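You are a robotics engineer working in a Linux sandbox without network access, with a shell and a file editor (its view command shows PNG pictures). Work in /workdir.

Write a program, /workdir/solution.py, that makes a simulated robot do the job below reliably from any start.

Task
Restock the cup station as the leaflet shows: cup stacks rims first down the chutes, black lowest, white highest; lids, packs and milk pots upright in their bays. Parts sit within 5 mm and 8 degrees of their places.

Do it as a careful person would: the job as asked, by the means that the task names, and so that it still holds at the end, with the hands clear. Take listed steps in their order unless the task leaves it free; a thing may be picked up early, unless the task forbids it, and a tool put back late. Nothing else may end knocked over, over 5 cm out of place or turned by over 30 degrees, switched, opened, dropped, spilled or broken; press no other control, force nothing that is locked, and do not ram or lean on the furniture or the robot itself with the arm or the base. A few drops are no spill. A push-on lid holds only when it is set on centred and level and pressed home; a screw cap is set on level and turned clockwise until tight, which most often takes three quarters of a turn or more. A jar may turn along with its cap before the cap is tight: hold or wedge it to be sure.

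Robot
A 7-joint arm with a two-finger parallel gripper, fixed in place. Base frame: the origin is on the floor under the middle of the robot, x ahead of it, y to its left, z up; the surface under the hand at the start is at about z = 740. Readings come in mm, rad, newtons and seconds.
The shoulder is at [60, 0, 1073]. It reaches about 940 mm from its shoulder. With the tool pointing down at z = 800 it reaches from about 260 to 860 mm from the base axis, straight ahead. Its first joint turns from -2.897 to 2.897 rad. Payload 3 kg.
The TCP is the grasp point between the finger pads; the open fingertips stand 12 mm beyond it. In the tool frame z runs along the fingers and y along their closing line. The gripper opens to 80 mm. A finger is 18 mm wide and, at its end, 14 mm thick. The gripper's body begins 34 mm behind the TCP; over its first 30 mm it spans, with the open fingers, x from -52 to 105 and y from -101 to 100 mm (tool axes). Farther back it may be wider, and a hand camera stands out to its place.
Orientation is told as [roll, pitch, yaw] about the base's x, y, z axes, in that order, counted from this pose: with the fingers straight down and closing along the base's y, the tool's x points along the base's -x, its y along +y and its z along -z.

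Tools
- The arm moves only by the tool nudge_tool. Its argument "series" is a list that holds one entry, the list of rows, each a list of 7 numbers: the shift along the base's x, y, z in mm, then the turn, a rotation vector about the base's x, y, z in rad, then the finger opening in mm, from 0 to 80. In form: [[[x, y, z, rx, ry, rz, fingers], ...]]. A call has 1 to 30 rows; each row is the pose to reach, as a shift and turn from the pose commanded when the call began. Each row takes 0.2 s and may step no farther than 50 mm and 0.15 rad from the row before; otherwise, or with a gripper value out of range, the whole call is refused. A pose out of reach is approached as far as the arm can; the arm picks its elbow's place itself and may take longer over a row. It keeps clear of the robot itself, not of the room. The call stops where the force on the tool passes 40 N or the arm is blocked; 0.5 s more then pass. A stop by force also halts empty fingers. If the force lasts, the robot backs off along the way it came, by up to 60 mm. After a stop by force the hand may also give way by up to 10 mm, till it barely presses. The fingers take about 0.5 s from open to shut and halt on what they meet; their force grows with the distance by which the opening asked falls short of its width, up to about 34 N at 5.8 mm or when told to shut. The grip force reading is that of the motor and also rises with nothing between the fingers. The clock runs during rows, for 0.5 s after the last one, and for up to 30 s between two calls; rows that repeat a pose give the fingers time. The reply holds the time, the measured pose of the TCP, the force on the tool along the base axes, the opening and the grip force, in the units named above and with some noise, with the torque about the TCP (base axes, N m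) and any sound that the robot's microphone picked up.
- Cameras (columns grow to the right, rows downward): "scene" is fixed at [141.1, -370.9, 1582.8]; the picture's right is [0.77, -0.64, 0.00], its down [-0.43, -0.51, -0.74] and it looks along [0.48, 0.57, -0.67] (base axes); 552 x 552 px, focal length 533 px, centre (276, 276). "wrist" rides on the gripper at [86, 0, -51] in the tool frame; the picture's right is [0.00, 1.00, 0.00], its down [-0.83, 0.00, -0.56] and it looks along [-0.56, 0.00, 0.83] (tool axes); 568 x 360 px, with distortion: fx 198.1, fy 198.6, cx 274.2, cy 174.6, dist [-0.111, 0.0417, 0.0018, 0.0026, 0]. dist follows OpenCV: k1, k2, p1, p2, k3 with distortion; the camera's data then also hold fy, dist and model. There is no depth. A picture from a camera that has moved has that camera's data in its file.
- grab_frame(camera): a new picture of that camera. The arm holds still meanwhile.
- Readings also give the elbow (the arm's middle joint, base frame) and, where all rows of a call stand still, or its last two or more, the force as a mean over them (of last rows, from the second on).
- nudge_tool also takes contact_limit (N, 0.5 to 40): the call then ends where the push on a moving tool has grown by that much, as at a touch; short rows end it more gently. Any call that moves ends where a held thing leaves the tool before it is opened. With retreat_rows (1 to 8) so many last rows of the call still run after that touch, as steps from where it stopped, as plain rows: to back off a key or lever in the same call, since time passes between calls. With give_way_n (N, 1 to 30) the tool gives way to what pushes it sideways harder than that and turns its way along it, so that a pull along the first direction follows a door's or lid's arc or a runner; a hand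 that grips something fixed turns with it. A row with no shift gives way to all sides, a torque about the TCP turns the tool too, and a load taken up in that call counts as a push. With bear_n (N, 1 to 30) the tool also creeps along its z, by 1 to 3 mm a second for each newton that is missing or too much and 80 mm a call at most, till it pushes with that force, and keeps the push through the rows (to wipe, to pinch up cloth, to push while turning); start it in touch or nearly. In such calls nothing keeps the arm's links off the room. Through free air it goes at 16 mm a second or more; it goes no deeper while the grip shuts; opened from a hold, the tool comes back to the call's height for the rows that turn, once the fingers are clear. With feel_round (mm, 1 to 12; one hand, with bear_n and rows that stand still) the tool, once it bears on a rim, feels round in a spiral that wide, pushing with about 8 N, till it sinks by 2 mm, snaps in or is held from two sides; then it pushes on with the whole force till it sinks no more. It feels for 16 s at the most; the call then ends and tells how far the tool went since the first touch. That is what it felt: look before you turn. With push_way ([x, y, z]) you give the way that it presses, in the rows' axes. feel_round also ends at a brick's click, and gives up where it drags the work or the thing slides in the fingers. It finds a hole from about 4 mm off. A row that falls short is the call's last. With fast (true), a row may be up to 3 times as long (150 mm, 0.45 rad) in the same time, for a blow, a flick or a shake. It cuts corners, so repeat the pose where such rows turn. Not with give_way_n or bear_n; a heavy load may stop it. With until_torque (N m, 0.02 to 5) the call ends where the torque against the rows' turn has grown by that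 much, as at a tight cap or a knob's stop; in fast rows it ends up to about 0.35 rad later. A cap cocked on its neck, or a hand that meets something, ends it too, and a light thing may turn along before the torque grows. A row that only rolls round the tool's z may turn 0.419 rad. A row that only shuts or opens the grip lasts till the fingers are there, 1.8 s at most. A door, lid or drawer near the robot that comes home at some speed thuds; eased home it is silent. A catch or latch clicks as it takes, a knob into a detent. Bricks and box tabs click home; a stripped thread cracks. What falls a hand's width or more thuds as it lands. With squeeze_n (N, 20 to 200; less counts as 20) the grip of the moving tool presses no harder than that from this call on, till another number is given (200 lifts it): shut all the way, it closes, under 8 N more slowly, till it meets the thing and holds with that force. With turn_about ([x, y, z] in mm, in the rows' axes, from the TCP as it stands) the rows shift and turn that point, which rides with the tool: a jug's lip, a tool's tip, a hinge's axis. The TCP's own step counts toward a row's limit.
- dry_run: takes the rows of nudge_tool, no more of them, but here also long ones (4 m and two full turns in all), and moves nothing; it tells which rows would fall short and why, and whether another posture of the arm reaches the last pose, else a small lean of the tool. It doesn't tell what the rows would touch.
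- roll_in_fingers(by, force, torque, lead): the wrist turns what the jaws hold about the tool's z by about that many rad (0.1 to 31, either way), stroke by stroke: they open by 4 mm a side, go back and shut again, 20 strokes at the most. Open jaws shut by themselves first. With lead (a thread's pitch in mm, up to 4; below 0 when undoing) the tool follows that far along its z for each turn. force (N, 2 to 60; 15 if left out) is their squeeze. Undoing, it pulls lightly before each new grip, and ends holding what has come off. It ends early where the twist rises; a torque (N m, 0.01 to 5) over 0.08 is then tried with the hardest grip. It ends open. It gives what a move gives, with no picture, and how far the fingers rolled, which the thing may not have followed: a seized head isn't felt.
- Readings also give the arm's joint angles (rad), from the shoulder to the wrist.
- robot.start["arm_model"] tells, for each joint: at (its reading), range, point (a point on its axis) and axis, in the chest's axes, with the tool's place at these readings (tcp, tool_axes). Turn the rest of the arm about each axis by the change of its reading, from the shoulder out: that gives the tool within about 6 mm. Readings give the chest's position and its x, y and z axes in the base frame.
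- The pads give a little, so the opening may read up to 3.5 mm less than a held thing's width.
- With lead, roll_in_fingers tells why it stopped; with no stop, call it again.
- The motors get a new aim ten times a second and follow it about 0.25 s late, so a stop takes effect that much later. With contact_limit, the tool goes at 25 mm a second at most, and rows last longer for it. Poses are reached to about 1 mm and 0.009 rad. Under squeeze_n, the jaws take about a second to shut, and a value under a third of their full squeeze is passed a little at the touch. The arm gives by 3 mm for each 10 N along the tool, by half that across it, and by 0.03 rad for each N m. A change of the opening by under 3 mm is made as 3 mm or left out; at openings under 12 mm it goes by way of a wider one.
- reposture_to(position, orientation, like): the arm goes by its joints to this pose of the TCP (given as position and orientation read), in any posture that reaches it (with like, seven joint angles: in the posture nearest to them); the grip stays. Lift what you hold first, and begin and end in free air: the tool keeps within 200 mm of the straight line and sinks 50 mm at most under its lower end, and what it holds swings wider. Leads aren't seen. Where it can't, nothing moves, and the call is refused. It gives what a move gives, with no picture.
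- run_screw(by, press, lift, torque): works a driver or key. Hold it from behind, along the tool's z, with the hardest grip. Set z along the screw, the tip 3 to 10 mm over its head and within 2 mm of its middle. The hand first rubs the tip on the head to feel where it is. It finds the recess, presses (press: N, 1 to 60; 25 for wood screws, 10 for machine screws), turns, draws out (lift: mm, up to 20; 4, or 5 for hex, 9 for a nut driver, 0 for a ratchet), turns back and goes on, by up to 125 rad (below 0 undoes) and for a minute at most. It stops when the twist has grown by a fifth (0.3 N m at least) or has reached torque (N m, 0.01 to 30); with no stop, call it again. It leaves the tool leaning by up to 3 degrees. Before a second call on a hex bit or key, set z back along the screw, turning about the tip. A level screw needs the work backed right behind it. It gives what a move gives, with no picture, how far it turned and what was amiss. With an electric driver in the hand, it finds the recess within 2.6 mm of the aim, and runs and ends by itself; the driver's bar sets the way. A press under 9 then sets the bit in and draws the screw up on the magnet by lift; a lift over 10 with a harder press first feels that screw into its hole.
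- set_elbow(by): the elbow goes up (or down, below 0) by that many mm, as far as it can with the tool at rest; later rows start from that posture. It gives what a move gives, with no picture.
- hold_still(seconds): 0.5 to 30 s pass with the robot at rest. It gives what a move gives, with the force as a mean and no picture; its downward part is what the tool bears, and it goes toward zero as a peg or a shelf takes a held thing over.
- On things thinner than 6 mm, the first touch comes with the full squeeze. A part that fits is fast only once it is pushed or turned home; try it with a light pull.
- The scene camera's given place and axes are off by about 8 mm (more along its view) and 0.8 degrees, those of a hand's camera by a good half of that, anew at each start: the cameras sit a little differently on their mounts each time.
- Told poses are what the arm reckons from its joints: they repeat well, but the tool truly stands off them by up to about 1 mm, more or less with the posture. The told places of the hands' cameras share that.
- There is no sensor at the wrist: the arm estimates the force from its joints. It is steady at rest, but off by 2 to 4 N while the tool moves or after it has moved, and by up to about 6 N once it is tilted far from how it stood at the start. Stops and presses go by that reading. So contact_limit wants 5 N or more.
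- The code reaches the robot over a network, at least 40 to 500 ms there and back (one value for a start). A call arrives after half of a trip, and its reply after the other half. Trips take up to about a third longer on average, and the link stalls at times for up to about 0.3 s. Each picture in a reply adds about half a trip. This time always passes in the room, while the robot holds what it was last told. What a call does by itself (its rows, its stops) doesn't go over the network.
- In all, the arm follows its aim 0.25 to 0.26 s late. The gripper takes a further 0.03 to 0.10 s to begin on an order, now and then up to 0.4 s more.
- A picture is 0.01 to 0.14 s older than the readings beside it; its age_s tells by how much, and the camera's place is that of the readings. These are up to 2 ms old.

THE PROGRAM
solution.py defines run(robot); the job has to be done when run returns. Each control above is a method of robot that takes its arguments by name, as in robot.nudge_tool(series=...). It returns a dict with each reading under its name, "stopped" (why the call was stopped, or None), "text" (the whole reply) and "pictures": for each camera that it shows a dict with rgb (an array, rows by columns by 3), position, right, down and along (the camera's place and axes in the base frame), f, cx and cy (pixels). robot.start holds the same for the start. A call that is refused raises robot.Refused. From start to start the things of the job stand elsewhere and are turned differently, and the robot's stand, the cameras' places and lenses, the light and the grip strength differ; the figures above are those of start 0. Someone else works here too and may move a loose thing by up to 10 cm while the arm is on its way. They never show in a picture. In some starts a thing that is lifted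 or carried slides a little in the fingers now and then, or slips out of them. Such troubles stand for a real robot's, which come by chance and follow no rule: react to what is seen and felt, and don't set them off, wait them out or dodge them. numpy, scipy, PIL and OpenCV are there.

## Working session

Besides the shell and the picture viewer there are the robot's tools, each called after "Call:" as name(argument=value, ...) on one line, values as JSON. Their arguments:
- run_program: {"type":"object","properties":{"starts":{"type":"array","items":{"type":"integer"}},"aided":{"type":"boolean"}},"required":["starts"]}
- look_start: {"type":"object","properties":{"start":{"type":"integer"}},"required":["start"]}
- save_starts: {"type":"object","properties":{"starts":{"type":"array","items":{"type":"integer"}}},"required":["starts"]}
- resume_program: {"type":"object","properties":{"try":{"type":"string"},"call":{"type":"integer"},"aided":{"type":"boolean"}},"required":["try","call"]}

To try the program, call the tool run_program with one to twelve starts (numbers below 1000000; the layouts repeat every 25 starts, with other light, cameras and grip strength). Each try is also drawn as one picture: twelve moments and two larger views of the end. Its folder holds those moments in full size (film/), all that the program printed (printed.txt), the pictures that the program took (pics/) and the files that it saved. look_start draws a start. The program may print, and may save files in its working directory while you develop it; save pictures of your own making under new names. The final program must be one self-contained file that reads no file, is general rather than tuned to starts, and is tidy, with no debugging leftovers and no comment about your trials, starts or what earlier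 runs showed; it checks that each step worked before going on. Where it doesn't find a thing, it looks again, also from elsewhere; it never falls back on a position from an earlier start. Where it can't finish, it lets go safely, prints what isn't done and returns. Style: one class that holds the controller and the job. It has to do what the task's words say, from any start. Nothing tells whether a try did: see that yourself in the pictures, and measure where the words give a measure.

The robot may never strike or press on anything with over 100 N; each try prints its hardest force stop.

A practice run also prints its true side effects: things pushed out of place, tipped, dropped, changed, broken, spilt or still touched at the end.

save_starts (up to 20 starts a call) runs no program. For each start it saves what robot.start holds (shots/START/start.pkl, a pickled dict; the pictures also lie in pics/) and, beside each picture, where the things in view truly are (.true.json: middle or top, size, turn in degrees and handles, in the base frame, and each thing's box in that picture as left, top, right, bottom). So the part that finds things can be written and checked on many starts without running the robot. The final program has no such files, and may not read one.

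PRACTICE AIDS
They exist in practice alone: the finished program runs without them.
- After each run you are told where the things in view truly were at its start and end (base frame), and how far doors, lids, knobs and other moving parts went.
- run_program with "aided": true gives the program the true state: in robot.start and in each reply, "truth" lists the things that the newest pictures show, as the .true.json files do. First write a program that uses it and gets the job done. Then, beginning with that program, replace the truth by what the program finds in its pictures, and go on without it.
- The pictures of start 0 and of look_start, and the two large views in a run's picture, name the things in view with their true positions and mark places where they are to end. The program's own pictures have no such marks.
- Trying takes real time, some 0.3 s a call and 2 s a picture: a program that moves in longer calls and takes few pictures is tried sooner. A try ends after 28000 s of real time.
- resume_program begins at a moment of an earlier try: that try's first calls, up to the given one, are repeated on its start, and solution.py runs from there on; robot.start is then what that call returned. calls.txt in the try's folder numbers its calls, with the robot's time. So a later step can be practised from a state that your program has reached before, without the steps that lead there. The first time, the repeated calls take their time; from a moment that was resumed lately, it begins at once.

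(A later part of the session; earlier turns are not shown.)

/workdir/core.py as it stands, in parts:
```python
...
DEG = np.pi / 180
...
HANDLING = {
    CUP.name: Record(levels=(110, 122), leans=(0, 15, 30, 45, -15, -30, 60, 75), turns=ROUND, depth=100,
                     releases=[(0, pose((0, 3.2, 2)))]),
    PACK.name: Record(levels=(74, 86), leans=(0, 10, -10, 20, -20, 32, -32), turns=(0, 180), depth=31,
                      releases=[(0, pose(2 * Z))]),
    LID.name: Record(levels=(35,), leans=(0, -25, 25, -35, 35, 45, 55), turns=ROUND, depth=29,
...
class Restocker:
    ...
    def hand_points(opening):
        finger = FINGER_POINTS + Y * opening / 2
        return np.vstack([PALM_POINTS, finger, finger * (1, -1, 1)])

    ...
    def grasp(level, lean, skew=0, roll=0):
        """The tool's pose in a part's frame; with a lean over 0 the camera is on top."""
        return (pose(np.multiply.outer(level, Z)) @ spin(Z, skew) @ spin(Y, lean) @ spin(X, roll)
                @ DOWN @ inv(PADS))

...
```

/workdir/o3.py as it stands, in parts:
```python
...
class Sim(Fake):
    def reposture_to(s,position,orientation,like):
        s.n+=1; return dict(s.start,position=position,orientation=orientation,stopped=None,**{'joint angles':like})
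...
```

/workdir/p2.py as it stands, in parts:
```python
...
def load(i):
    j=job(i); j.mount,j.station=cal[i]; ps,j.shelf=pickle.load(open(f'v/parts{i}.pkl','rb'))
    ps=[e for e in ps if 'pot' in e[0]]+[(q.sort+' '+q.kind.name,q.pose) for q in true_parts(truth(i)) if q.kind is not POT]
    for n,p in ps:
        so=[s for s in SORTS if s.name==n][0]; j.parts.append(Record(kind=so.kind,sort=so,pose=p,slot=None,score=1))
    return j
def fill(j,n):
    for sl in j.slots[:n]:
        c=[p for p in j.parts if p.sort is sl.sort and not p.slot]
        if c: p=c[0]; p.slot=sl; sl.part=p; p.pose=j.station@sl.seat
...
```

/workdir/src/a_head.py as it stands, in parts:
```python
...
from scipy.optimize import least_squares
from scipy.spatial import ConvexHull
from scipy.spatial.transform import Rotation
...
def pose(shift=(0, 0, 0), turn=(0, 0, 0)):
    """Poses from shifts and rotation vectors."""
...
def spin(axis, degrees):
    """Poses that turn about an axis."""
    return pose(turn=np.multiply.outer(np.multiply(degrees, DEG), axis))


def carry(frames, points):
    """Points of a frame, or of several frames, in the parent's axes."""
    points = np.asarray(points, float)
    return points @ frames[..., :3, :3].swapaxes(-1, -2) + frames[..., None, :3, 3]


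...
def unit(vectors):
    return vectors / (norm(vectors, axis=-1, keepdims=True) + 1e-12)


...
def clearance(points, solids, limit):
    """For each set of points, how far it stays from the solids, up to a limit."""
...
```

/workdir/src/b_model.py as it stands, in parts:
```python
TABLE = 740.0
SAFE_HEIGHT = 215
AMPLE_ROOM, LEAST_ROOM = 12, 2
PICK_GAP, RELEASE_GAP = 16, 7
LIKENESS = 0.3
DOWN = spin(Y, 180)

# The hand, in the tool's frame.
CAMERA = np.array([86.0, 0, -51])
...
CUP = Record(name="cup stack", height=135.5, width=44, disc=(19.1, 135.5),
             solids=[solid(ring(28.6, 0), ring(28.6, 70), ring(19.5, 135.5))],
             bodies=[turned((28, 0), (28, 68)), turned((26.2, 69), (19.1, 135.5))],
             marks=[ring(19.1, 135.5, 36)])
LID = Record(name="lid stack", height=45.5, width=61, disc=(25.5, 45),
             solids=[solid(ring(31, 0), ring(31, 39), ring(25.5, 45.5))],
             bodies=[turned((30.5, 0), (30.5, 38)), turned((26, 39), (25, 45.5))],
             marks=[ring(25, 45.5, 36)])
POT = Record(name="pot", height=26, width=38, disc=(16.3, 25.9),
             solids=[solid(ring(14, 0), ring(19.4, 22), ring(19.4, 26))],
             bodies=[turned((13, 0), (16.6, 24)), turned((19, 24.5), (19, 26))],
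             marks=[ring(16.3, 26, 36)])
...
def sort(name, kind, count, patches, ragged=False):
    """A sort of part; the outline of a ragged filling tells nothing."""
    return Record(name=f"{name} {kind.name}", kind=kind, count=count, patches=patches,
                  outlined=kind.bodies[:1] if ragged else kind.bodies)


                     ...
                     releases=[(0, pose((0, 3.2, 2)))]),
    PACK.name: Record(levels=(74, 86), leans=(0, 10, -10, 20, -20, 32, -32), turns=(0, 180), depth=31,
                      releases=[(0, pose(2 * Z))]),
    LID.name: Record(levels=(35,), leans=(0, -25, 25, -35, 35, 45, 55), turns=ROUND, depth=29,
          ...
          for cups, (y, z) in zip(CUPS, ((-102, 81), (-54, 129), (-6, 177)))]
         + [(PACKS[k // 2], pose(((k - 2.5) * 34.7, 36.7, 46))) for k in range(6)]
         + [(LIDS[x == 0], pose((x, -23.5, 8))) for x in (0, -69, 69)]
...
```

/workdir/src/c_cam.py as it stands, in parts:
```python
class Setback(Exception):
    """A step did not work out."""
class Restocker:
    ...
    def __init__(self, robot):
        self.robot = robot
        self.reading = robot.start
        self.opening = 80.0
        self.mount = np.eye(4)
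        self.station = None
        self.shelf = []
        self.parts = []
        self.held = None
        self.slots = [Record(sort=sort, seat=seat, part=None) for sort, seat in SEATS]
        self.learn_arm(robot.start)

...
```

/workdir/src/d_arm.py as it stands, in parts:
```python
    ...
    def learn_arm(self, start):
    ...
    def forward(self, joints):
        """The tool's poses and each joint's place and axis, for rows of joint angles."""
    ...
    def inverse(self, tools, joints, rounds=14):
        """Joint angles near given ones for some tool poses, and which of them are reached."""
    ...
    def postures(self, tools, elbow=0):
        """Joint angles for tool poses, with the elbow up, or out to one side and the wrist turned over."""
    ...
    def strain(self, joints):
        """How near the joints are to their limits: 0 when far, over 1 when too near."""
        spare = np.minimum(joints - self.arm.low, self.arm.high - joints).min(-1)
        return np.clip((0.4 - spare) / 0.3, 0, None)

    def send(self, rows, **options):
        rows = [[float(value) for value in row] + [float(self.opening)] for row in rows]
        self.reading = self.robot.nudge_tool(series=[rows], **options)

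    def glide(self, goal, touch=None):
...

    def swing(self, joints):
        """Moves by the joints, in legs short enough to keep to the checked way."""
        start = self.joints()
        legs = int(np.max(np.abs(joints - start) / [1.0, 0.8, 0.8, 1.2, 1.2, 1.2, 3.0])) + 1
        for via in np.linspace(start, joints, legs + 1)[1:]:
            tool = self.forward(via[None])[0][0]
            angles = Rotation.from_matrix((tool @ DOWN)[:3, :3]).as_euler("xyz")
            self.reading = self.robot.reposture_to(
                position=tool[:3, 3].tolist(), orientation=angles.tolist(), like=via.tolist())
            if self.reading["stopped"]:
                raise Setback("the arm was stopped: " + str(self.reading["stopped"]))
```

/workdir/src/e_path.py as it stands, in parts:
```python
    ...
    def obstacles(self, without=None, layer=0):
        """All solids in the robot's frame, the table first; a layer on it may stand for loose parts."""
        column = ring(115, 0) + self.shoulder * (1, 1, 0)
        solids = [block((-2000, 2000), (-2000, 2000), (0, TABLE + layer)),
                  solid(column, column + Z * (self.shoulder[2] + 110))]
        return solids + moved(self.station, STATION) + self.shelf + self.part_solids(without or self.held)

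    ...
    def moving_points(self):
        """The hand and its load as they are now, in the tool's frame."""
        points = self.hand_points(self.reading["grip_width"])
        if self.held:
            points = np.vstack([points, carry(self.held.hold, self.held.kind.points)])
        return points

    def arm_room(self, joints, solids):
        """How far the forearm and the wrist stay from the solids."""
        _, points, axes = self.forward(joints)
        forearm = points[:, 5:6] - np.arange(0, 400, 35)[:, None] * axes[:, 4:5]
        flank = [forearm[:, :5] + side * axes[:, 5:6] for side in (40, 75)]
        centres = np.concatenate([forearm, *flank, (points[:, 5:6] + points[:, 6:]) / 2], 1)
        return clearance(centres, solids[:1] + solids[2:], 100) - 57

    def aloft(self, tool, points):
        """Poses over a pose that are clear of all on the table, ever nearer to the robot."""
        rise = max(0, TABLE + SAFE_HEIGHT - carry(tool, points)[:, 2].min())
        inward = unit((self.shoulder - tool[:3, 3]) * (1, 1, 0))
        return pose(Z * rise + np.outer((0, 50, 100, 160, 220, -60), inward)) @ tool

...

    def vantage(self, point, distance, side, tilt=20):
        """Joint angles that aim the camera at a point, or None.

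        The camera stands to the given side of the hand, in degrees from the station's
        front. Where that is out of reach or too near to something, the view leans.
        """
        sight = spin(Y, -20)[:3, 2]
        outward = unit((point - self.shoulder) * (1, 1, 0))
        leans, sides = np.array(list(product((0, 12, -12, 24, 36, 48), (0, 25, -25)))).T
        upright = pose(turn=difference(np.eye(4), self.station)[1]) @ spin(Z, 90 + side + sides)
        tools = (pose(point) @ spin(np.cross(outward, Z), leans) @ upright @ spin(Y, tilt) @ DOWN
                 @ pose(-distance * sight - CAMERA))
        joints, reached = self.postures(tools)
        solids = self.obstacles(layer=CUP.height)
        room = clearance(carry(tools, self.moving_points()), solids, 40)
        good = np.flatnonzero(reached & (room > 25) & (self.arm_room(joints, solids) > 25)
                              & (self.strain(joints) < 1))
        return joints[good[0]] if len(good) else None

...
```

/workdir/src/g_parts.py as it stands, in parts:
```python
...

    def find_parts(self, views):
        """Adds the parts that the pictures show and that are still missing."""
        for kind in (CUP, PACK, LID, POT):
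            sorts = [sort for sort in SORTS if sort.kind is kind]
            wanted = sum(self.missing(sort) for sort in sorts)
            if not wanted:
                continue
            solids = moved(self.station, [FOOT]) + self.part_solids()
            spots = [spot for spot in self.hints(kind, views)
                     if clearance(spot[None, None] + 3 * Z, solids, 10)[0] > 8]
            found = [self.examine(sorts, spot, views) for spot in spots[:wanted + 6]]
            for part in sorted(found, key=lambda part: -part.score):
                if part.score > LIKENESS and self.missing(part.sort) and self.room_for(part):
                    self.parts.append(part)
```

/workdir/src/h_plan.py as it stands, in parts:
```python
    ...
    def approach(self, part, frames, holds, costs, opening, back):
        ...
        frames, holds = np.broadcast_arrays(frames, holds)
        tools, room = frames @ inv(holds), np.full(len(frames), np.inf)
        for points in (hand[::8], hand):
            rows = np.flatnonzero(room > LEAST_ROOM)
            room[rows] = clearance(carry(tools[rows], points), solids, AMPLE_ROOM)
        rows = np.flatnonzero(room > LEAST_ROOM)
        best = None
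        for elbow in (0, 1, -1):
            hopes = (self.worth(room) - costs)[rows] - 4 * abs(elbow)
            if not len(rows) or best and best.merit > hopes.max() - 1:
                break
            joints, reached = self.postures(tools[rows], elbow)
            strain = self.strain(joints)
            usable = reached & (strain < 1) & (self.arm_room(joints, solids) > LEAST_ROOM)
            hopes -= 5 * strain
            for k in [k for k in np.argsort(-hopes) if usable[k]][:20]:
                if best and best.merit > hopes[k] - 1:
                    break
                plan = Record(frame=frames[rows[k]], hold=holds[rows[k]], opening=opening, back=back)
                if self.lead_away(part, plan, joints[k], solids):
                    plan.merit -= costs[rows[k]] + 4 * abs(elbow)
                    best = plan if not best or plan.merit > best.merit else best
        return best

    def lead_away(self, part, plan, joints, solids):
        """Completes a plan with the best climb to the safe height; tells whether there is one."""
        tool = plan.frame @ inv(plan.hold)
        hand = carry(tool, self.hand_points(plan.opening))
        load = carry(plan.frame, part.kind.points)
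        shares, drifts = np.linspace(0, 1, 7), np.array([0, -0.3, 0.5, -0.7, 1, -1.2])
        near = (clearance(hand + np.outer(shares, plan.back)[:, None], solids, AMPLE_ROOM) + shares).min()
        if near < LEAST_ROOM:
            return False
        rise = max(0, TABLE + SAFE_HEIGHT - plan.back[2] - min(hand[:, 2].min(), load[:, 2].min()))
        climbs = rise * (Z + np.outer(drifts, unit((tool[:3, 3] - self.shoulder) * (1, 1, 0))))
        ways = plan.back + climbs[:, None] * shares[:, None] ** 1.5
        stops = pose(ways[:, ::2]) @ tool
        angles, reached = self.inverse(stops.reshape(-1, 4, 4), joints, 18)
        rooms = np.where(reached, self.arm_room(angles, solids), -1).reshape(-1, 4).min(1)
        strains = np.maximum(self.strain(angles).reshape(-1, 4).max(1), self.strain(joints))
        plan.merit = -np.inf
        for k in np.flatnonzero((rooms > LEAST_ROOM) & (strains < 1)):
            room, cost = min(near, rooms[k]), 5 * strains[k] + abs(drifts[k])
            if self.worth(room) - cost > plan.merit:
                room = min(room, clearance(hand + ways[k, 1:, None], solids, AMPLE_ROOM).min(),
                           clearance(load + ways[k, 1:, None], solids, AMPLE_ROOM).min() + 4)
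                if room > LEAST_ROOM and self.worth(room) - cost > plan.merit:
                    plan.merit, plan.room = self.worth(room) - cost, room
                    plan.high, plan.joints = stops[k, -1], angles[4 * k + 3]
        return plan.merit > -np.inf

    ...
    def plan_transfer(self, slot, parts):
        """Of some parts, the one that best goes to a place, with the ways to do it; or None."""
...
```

View /workdir/v/a.png

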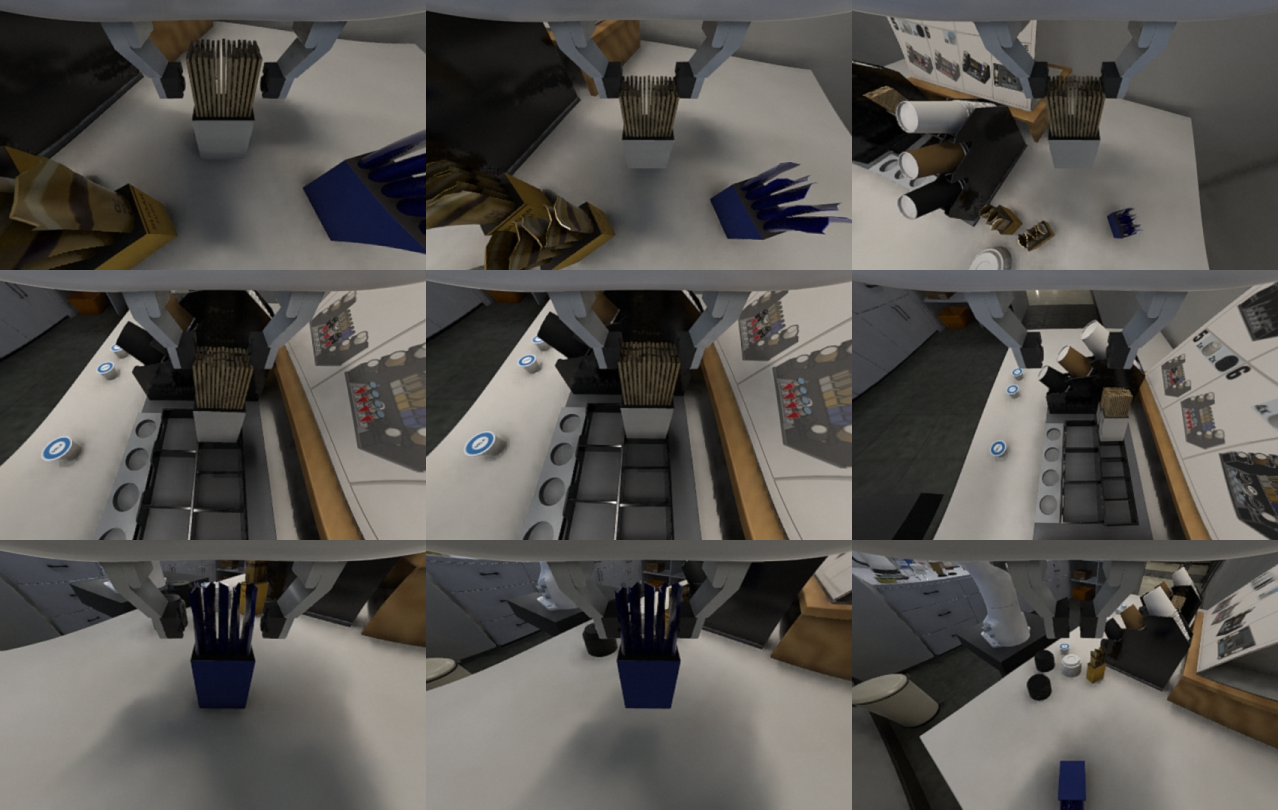

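```bash
cd /workdir; python3 - <<'E'
s=open('src/e_path.py').read()
a=s.index('    def aloft(self'); b=s.index('    def vantage(self')
new='''    def layer(self):
        """The height of the tallest part that may still stand anywhere on the table."""
        return max([slot.sort.kind.height for slot in self.slots if not slot.part], default=CUP.height)

    def detours(self, start, goal):
        """Joint angles by way of which the arm may get round something between two postures."""
        bases = np.linspace(start, goal, 3)
        tools = self.forward(bases)[0]
        inward = unit((self.shoulder - tools[:, :3, 3]) * (1, 1, 0))
        steps = [pose(Z * rise + inward * pull) @ tools
                 for rise, pull in product((0, 45, 100, 170, 260), (0, 60, 130, 210))][1:]
        near, reached = self.inverse(np.concatenate(steps), np.tile(bases, (len(steps), 1)), 18)
        far = start + (goal - start) * self.random.random((60, 7))
        far[:, [1, 3, 5]] += self.random.uniform((-0.9, -0.8, -0.2), (0, 0.2, 0.6), (60, 3))
        return np.vstack([near[reached], far[self.strain(far) < 1]])

    def route(self, goal):
        """The stops of a short way to some joint angles that is clear and keeps a load low."""
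        stops, points = np.array([self.joints(), goal]), self.moving_points()
        solids = self.obstacles(layer=self.layer())

        def room(joints, points):
            tools = self.forward(joints)[0]
            return np.minimum(clearance(carry(tools, points), solids, 20), self.arm_room(joints, solids))

        ends, spare = self.forward(stops)[0][:, :3, 3], room(stops, points)

        def clear(joints, points):
            away = norm(self.forward(joints)[0][:, None, :3, 3] - ends, axis=2)
            return room(joints, points) >= np.minimum(18, (spare - 2 + away / 10).min(1))

        def passable(first, last):
            way = np.linspace(first, last, int(norm((last - first) * LEVERS) / 15) + 2)
            return clear(way[::3], points[::8]).all() and clear(way, points).all()

        if passable(*stops):
            return stops[1:]
        detours = self.detours(*stops)
        stops = np.vstack([stops, detours[clear(detours, points)]])
        fall = (self.forward(stops)[0][:, 2, 3] - TABLE) * bool(self.held)
        costs = norm((stops[:, None] - stops) * LEVERS, axis=2) * (1 + (fall[:, None] + fall) / 200) + 80
        checked = set()
        while True:
            before = dijkstra(costs, indices=1, return_predecessors=True)[1]
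            if before[0] < 0:
                raise Setback("no free way for the arm")
            chain = [0]
            while chain[-1] != 1:
                chain.append(before[chain[-1]])
            for leg in zip(chain, chain[1:]):
                if leg not in checked and not passable(*stops[list(leg)]):
                    costs[leg] = costs[leg[::-1]] = 0
                    break
                checked.add(leg)
            else:
                return stops[chain[1:]]

    def travel(self, goal):
        for joints in self.route(goal):
            self.swing(joints)

'''
s=s[:a]+new+s[b:]
s=s.replace("solids = self.obstacles(layer=CUP.height)\n        room = clearance(carry(tools, self.moving","solids = self.obstacles(layer=self.layer())\n        room = clearance(carry(tools, self.moving")
open('src/e_path.py','w').write(s)
s=open('src/a_head.py').read()
s=s.replace("from scipy.spatial import ConvexHull","from scipy.sparse.csgraph import dijkstra\nfrom scipy.spatial import ConvexHull")
open('src/a_head.py','w').write(s)
s=open('src/b_model.py').read()
s=s.replace("SAFE_HEIGHT = 215\n","").replace("DOWN = spin(Y, 180)\n","DOWN = spin(Y, 180)\nLEVERS = np.array([600, 600, 450, 450, 250, 250, 100])\n")
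s=s.replace("turns=(0, 180), depth=31","turns=(0, 180), depth=25").replace("34.7, 36.7, 46)","34.7, 36.7, 52)")
s=s.replace("releases=[(0, pose(2 * Z))])","releases=[(0, pose(Z))])")
open('src/b_model.py','w').write(s)
s=open('src/c_cam.py').read()
s=s.replace("        self.learn_arm(robot.start)","        self.random = np.random.default_rng(0)\n        self.learn_arm(robot.start)")
open('src/c_cam.py','w').write(s)
s=open('src/h_plan.py').read()
s=s.replace("rise = max(0, TABLE + SAFE_HEIGHT - plan.back[2] -","rise = max(15, TABLE + self.layer() + 22 - plan.back[2] -")
s=s.replace("- 4 * abs(elbow)","- 8 * abs(elbow)").replace("+ 4 * abs(elbow)","+ 8 * abs(elbow)")
open('src/h_plan.py','w').write(s)
s=open('src/d_arm.py').read()
a=s.index('    def swing(self')
s=s[:a]+'''    def swing(self, joints):
        """Moves by the joints, in legs short enough to keep to the checked way."""
        start = self.joints()
        legs = int(np.max(np.abs(joints - start) / [1.0, 0.8, 0.8, 1.2, 1.2, 1.2, 3.0])) + 1
        for via in np.linspace(start, joints, legs + 1)[1:]:
            tool = self.forward(via[None])[0][0]
            angles = Rotation.from_matrix((tool @ DOWN)[:3, :3]).as_euler("xyz")
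            self.heed(self.robot.reposture_to(
                position=tool[:3, 3].tolist(), orientation=angles.tolist(), like=via.tolist()))
            if self.reading["stopped"]:
                raise Setback("the arm was stopped: " + str(self.reading["stopped"]))
'''
s=s.replace('''    def send(self, rows, **options):
        rows = [[float(value) for value in row] + [float(self.opening)] for row in rows]
        self.reading = self.robot.nudge_tool(series=[rows], **options)
''','''    def heed(self, reading):
        """Takes in a reply, and notices when the load is gone."""
        self.reading, part = reading, self.held
        if part and ("left the tool" in str(reading["stopped"]) or reading["grip_width"] < 12):
            self.held = None
            self.forget(part)
            raise Setback(f"the {part.sort.name} slipped out of the fingers")

    def send(self, rows, **options):
        rows = [[float(value) for value in row] + [float(self.opening)] for row in rows]
        self.heed(self.robot.nudge_tool(series=[rows], **options))
''')
open('src/d_arm.py','w').write(s)
s=open('src/g_parts.py').read()
s=s.replace('''    def find_parts(self''','''    def forget(self, part):
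        self.parts = [other for other in self.parts if other is not part]

    def find_parts(self''')
open('src/g_parts.py','w').write(s)
E
./build.sh
cat > p9.py <<'E'
from p2 import *
# full offline plan incl. routes
def setq(j,q,w):
    T=j.forward(q[None])[0][0]; j.reading=dict(j.reading); j.reading.update({'joint angles':list(q),'grip_width':w,'position':T[:3,3],'orientation':Rotation.from_matrix((T@DOWN)[:3,:3]).as_euler('xyz')})
def go(j,q,w,out,n):
    t=time.time()
    try:
        r=j.route(q); z=j.forward(np.vstack([j.joints(),r]))[0][:,:3,3]; z=carry(inv(j.station),z)
        if len(r)>3 or time.time()-t>4 or (j.held and z[1:-1,1].min(initial=0)<-215): out.append(f'{n}{"L" if j.held else "e"}:{len(r)}legs z{z[:,2].max():.0f} y{z[:,1].min():.0f} {time.time()-t:.0f}s')
    except Setback: out.append(f'{n}{"L" if j.held else "e"}:NOWAY {time.time()-t:.0f}s')
    setq(j,q,w)
if __name__=='__main__':
  f=lambda a:f'{a.room:.0f}'+('F' if abs(a.joints[4])>1.6 else '')+('E' if abs(a.joints[2])>0.7 else '')
  for i in map(int,sys.argv[1:]):
    j=load(i); t=time.time(); out=[]
    for n,sl in enumerate(j.slots):
        c=[p for p in j.parts if p.sort is sl.sort and not p.slot]
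        b=j.plan_transfer(sl,c)
        if not b: p=c[0]; out.append(f'FAIL{n}')
        else:
            p=b.part; d=inv(j.station@sl.seat)@b.release.frame
            if p.kind is LID or min(b.pick.room,b.release.room)<5 or set('EF')&set(f(b.pick)+f(b.release)): out.append(f'{n}={f(b.pick)}/{f(b.release)}'+(f'd{d[2,3]:.0f}' if p.kind in (LID,POT) else ''))
            go(j,b.pick.joints,p.kind.width,out,n); j.held=p; p.hold=b.pick.hold
            go(j,b.release.joints,p.kind.width+12,out,n); j.held=None
        p.slot=sl; sl.part=p; p.pose=j.station@sl.seat
    print(i,f'{time.time()-t:.0f}s',' '.join(out),flush=True)
E
cat > par.sh <<'E'
#!/bin/bash
# par.sh script args... : splits args over two processes
export OMP_NUM_THREADS=1; cd /workdir; s=$1; shift; a=(); b=(); k=0
for x in "$@"; do if [ $((k%2)) = 0 ]; then a+=($x); else b+=($x); fi; k=$((k+1)); done
(timeout 570 python3 $s "${a[@]}" > v/pa.txt 2>&1 &  timeout 570 python3 $s "${b[@]}" > v/pb.txt 2>&1; wait); cat v/pa.txt v/pb.txt
E
chmod +x par.sh; ./par.sh p9.py $(seq 1 12)
```

```text
1 17s 3=5/12 FAIL9 11=12/10E 12=11/7Ed12 13=12/4d25 14=12/9Fd25 14L:3legs z227 y-282 1s 16=12/8Fd6 18=12FE/6d12
3 15s 1=12/12E 3=12/12F FAIL11 12=12/7Ed11 13=12/6FEd25 13L:5legs z330 y-187 1s 14=12/9Fd25 14e:4legs z175 y-264 0s 16=12/8Fd6 17L:2legs z96 y-215 0s 18=12E/6d12 18L:3legs z117 y-267 0s
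5 22s 0=12/9E 1=12/9E FAIL6 FAIL7 11=12E/10 11L:5legs z280 y-237 1s 12=12/7Ed11 12L:3legs z292 y-227 1s 13=12/4d25 14=12/9Fd25 14L:3legs z227 y-315 1s 16=12/8Fd6 17L:2legs z96 y-242 0s
7 16s FAIL7 11=3/10E 12=12/7Ed12 13=12/4d25 13L:4legs z329 y-97 0s 14=12/9Fd25 14L:3legs z227 y-289 1s 16=11/8Fd6
9 22s 3=12/10E 3L:5legs z401 y-165 0s FAIL9 12=12/8Fd12 13=12/4FEd25 13L:5legs z390 y-126 2s 14=12/8Fd25 14L:NOWAY 1s 15=12/8Fd6 16=12/10Fd12 16L:2legs z95 y-260 0s 18=12FE/6d12
11 15s FAIL7 12=12/9d12 13=12/6Fd25 14=12F/4Fd21 14L:3legs z166 y-270 0s 17L:3legs z96 y-275 0s 18L:4legs z141 y-189 0s
2 27s 2=12/9E 4L:2legs z272 y-220 0s 12=12/7Ed8 12L:4legs z292 y-176 1s 13=12/6FEd25 13L:6legs z435 y-100 1s 14=12/9Fd25 14e:5legs z300 y-182 1s 14L:4legs z482 y-182 1s 16=12/10Fd12 17L:4legs z272 y-101 1s 18=12FE/6d12
4 13s FAIL9 FAIL11 12=12F/8d12 12L:2legs z206 y-240 0s 13=12/4d25 14=12/9Fd25 14L:4legs z152 y-243 0s 16=12/8Fd6 16L:2legs z95 y-245 0s 17L:4legs z138 y-173 0s 18L:3legs z96 y-227 0s
6 15s 3=12/12F 4=12/12F FAIL8 FAIL9 10=5/10 FAIL11 12=12/7Fd13 13=12/6Fd25 13e:4legs z385 y-49 0s 14=12/6Fd25 14L:3legs z158 y-311 1s 15L:4legs z114 y-231 0s
8 18s FAIL6 FAIL7 FAIL9 12=12/7Ed12 13=12/9Fd25 13L:4legs z138 y-200 0s 14=12/6FEd25 14L:4legs z159 y-280 1s 15=9/10Fd12 16=12E/8d12 17=12F/6d12 18=12E/6d12 18L:4legs z172 y-282 1s
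10 17s 3=12/10F 4=5FE/12 4L:4legs z356 y-125 0s FAIL7 FAIL11 12=12/7Ed12 13=12/6FEd25 13L:4legs z263 y-85 1s 14=12/8Fd25 14L:3legs z174 y-281 1s 16=12/7Fd6 16L:4legs z183 y-225 0s 18=12F/5d12
12 15s 4=12/12F FAIL9 12=10/7Fd13 12L:5legs z155 y-224 0s 13=12/6Fd25 13L:4legs z130 y-204 0s 14=12/6Fd25 14L:4legs z171 y-290 1s 15L:4legs z114 y-240 0s 16L:2legs z96 y-227 0s 18e:4legs z375 y-86 1s 18L:4legs z141 y-218 0s
```

```bash
cd /workdir; cat > q2.py <<'E'
from p2 import *
def table(j,sl,p,leans,rel):
    H=HANDLING[p.kind.name]; seat=j.station@sl.seat; hand=j.hand_points(p.kind.width+7); S=j.obstacles(p)
    for lean in leans:
        o=[]
        for name,r in rel:
            fr=seat@r@spin(Z,H.turns); T=fr@j.grasp(H.levels[0],lean); room=clearance(carry(T,hand),S,12); k=np.flatnonzero(room>1)
            if not len(k): o.append(f'{name}: -     '); continue
            q,ok=j.postures(T[k]); st=j.strain(q); g=ok&(st<1)&(j.arm_room(q,S)>2)
            b=k[room[k].argmax()]
            o.append(f'{name}:{room[k].max():.0f}/{room[k][g].max(initial=0):.0f}@{H.turns[b]}'+('' if g[room[k].argmax()] else f'!{np.minimum(q-j.arm.low,j.arm.high-q)[room[k].argmax()].argmin()}'))
        print('  lean',lean,' '.join(f'{x:16s}' for x in o))
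j=load(1); print(j.arm.low,j.arm.high); fill(j,16); sl=j.slots[16]; p=[p for p in j.parts if p.sort is sl.sort and not p.slot][0]
table(j,sl,p,(0,10,20,-10,-20,35,-35),[(d,pose(Z*d)) for d in (3,6,9,12,15)])
for order in ('mid','side'):
  for n in (13,14):
    j=load(1); fill(j,13 if order=='mid' else 12); sl=j.slots[n]; p=[p for p in j.parts if p.sort is sl.sort and not p.slot][0]; print(order,n)
    table(j,sl,p,(-45,-35,-25,0,25,35,45,55,65),[(d,pose(Z*d)) for d in (8,14,20,25,29,33)])
E
python3 q2.py
```

```text
[-2.86 -1.73 -2.86  0.1  -2.86 -0.58 -3.65] [2.86 1.73 2.86 3.04 2.86 3.12 2.08]
  lean 0 3: -             6: -             9:2/2@48         12:4/4@48        15:4/4@48       
  lean 10 3: -             6:1/1@240        9:4/4@240        12:5/5@240       15:4/4@240      
  lean 20 3:2/2@246        6:3/3@246        9:6/6@246        12:7/7@240       15:10/10@240    
  lean -10 3: -             6:1/1@60         9:4/4@60         12:6/6@54        15:7/7@54       
  lean -20 3:2/2@66         6:3/3@66         9:6/6@66         12:8/8@60        15:10/10@60     
  lean 35 3:8/8@258        6:8/8@252        9:10/10@252      12:12/12@252     15:12/12@246    
  lean -35 3:7/7@78         6:8/8@72!6       9:10/8@72!6      12:12/10@72!6    15:12/12@66     
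mid 13
  lean -45 8: -             14:2/0@120!5     20:2/0@120!5     25:2/0@114!5     29:4/0@114!5     33:6/0@114!5    
  lean -35 8: -             14: -            20: -            25:2/2@114       29:3/3@114       33:5/5@114      
  lean -25 8: -             14: -            20: -            25:2/2@114       29:3/3@114       33:4/4@114      
  lean 0 8: -             14: -            20: -            25: -            29: -            33: -           
  lean 25 8: -             14: -            20: -            25: -            29:1/1@294       33:4/4@294      
  lean 35 8: -             14: -            20: -            25:2/2@294       29:4/4@294       33:5/5@294      
  lean 45 8: -             14:2/0@300!5     20:2/0@300!5     25:2/0@294!5     29:4/0@294!5     33:5/0@294!5    
  lean 55 8: -             14:2/0@300!5     20:3/0@300!5     25:4/0@294!5     29:5/0@294!5     33:6/0@294!5    
  lean 65 8: -             14:1/0@300!5     20:4/0@300!5     25:4/0@300!5     29:5/0@294!5     33:5/0@300!5    
mid 14
  lean -45 8: -             14:2/2@60        20:2/2@60        25:2/2@66!1      29:4/2@66!1      33:6/4@66!1     
  lean -35 8: -             14: -            20: -            25:2/2@66        29:3/3@66        33:5/5@66       
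  lean -25 8: -             14: -            20: -            25:2/2@66        29:3/3@66        33:4/4@66       
  lean 0 8: -             14: -            20: -            25: -            29: -            33: -           
  lean 25 8: -             14: -            20: -            25: -            29:1/1@246       33:4/4@246      
  lean 35 8: -             14: -            20: -            25:2/2@246       29:4/4@246       33:5/5@246      
  lean 45 8: -             14:2/2@240       20:2/2@240       25:2/2@246       29:4/4@246       33:5/5@246      
  lean 55 8: -             14:2/2@240       20:3/3@240       25:3/3@240       29:4/4@246       33:6/6@246      
  lean 65 8: -             14:1/1@240       20:4/4@240       25:4/4@240       29:4/4@240       33:5/5@240      
side 13
  lean -45 8: -             14:2/0@120!5     20:2/0@120!5     25:2/0@114!5     29:4/0@114!5     33:6/0@114!5    
  lean -35 8: -             14: -            20: -            25:2/2@114       29:3/3@114       33:5/5@114      
  lean -25 8: -             14: -            20: -            25:2/2@114       29:3/3@114       33:4/4@114      
  lean 0 8: -             14: -            20: -            25: -            29: -            33: -           
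  lean 25 8: -             14: -            20: -            25: -            29:1/1@294       33:4/4@294      
  lean 35 8: -             14: -            20: -            25:2/2@294       29:4/4@294       33:5/5@294      
  lean 45 8:2/0@300!5      14:2/0@300!5     20:2/0@300!5     25:2/0@294!5     29:4/0@294!5     33:5/0@294!5    
  lean 55 8:3/0@300!5      14:3/0@300!5     20:3/0@300!5     25:4/0@294!5     29:5/0@294!5     33:6/0@294!5    
  lean 65 8:4/0@300!5      14:4/0@300!5     20:4/0@300!5     25:4/0@300!5     29:5/0@294!5     33:5/0@300!5    
side 14
  lean -45 8: -             14:2/2@60        20:2/2@60        25:2/2@66!1      29:4/2@66!1      33:6/4@66!1     
  lean -35 8: -             14: -            20: -            25:2/2@66        29:3/3@66        33:5/5@66       
  lean -25 8: -             14: -            20: -            25:2/2@66        29:3/3@66        33:4/4@66       
  lean 0 8: -             14: -            20: -            25: -            29: -            33: -           
  lean 25 8: -             14: -            20: -            25: -            29:1/1@246       33:4/4@246      
  lean 35 8: -             14: -            20: -            25:2/2@246       29:4/4@246       33:5/5@246      
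  lean 45 8:2/2@240        14:2/2@240       20:2/2@240       25:2/2@246       29:4/4@246       33:5/5@246      
  lean 55 8:3/3@240        14:3/3@240       20:3/3@240       25:3/3@240       29:4/4@246       33:6/6@246      
  lean 65 8:4/4@240        14:4/4@240       20:4/4@240       25:4/4@240       29:4/4@240       33:5/5@240      
```

```bash
cd /workdir; cat > q3.py <<'E'
from p2 import *
i=int(sys.argv[1])
for order,n in (('side',13),('mid',13)):
    j=load(i); fill(j,13 if order=='mid' else 12); sl=j.slots[n]; p=[p for p in j.parts if p.sort is sl.sort and not p.slot][0]; print(order,n)
    hand=j.hand_points(p.kind.width+6); S=j.obstacles(p); seat=j.station@sl.seat; turns=np.arange(0,360,4)
    for low in (36,30,22):
      for sx,sy in ((0,0),(8,0),(15,0),(0,8),(0,15),(8,8),(11,11),(-8,8),(-8,-8)):
        a=np.hypot(sx,sy); o=[]
        r=pose(Z*(low-8+30.5*np.sin(a*DEG)),DEG*np.array((sx,sy,0)))
        for lean in (-35,-20,0,20,35,50):
            T=seat@r@spin(Z,turns)@j.grasp(35,lean); room=clearance(carry(T,hand[::6]),S,12); k=np.flatnonzero(room>1); room[k]=clearance(carry(T[k],hand),S,12); k=np.flatnonzero(room>1)
            if not len(k): o.append('-'); continue
            q,ok=j.postures(T[k]); st=j.strain(q); g=ok&(st<1)&(j.arm_room(q,S)>2)
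            b=k[(room[k]*g).argmax()]
            o.append(f'{room[k].max():.0f}/{room[k][g].max(initial=0):.0f}@{turns[b]}')
        print('  low',low,f'{sx:3d},{sy:3d}',' '.join(f'{x:10s}' for x in o))
E
python3 q3.py 1
```

```text
side 13
  low 36   0,  0 4/4@116    -          -          -          4/4@296    5/0@292   
  low 36   8,  0 7/0@120    -          -          -          7/0@300    11/0@296  
  low 36  15,  0 12/0@120   5/5@128    -          5/5@308    12/0@300   12/0@292  
  low 36   0,  8 8/0@104    1/1@108    -          -          8/0@284    10/0@280  
  low 36   0, 15 12/0@92    9/9@104    -          2/2@280    10/2@268   12/5@272  
  low 36   8,  8 12/0@100   12/12@112  -          9/9@296    12/0@280   12/2@280  
  low 36  11, 11 12/0@96    12/12@108  2/2@112    12/12@288  12/0@276   12/6@280  
  low 36  -8,  8 4/4@108    -          -          -          4/4@288    6/0@280   
  low 36  -8, -8 -          -          -          -          -          1/0@300   
  low 30   0,  0 3/3@116    -          -          -          2/2@296    5/0@296   
  low 30   8,  0 5/0@120    -          -          -          5/0@300    8/0@296   
  low 30  15,  0 11/0@120   5/5@128    -          5/5@308    11/0@300   12/0@292  
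  low 30   0,  8 8/0@104    -          -          -          6/0@284    8/0@280   
  low 30   0, 15 11/0@92    6/6@108    -          -          8/0@272    12/2@272  
  low 30   8,  8 12/0@100   11/11@112  -          3/3@296    12/0@280   11/0@288  
  low 30  11, 11 12/0@96    12/12@108  -          10/9@292   12/0@276   12/1@280  
  low 30  -8,  8 2/2@112    -          -          -          -          6/0@284   
  low 30  -8, -8 -          -          -          -          -          -         
  low 22   0,  0 -          -          -          -          -          3/0@296   
  low 22   8,  0 5/0@120    -          -          -          5/0@300    7/0@296   
  low 22  15,  0 8/0@116    5/5@128    -          5/5@308    9/0@296    11/0@296  
  low 22   0,  8 7/0@104    -          -          -          2/0@296    8/0@288   
  low 22   0, 15 10/0@96    6/6@108    -          -          4/0@276    10/0@276  
  low 22   8,  8 10/0@108   8/8@112    -          1/1@296    10/0@288   11/0@288  
  low 22  11, 11 12/0@100   12/12@108  -          5/2@288    12/0@276   12/0@284  
  low 22  -8,  8 2/2@112    -          -          -          -          6/0@284   
  low 22  -8, -8 -          -          -          -          -          -         
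mid 13
  low 36   0,  0 4/4@116    -          -          -          4/4@296    5/0@292   
  low 36   8,  0 7/0@120    -          -          -          7/0@300    11/0@296  
  low 36  15,  0 12/0@120   5/5@128    -          5/5@308    12/0@300   12/0@292  
  low 36   0,  8 7/0@104    1/1@108    -          -          7/0@284    6/0@280   
  low 36   0, 15 4/0@92     5/5@108    -          2/2@280    4/2@268    4/3@272   
  low 36   8,  8 10/0@100   11/11@112  -          9/9@296    10/0@280   10/2@280  
  low 36  11, 11 11/0@96    11/11@112  2/2@112    11/11@292  11/0@276   10/6@280  
  low 36  -8,  8 4/4@108    -          -          -          4/4@288    6/0@280   
  low 36  -8, -8 -          -          -          -          -          1/0@300   
  low 30   0,  0 3/3@116    -          -          -          2/2@296    5/0@296   
  low 30   8,  0 5/0@120    -          -          -          5/0@300    8/0@296   
  low 30  15,  0 11/0@120   5/5@128    -          5/5@308    11/0@300   12/0@292  
  low 30   0,  8 2/0@116    -          -          -          2/0@296    3/0@296   
  low 30   0, 15 -          -          -          -          -          1/0@300   
  low 30   8,  8 5/0@100    6/6@116    -          3/3@296    5/0@280    6/0@288   
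  low 30  11, 11 6/0@96     6/5@112    -          6/5@292    6/0@276    8/1@280   
  low 30  -8,  8 -          -          -          -          -          1/0@292   
  low 30  -8, -8 -          -          -          -          -          -         
  low 22   0,  0 -          -          -          -          -          2/0@300   
  low 22   8,  0 5/0@120    -          -          -          5/0@300    6/0@296   
  low 22  15,  0 8/0@116    5/5@128    -          5/5@308    9/0@296    10/0@296  
  low 22   0,  8 -          -          -          -          -          -         
  low 22   0, 15 -          -          -          -          -          -         
  low 22   8,  8 2/0@124    -          -          -          2/0@304    3/0@304   
  low 22  11, 11 -          -          -          -          3/0@304    3/0@304   
  low 22  -8,  8 -          -          -          -          -          -         
  low 22  -8, -8 -          -          -          -          -          -         
```

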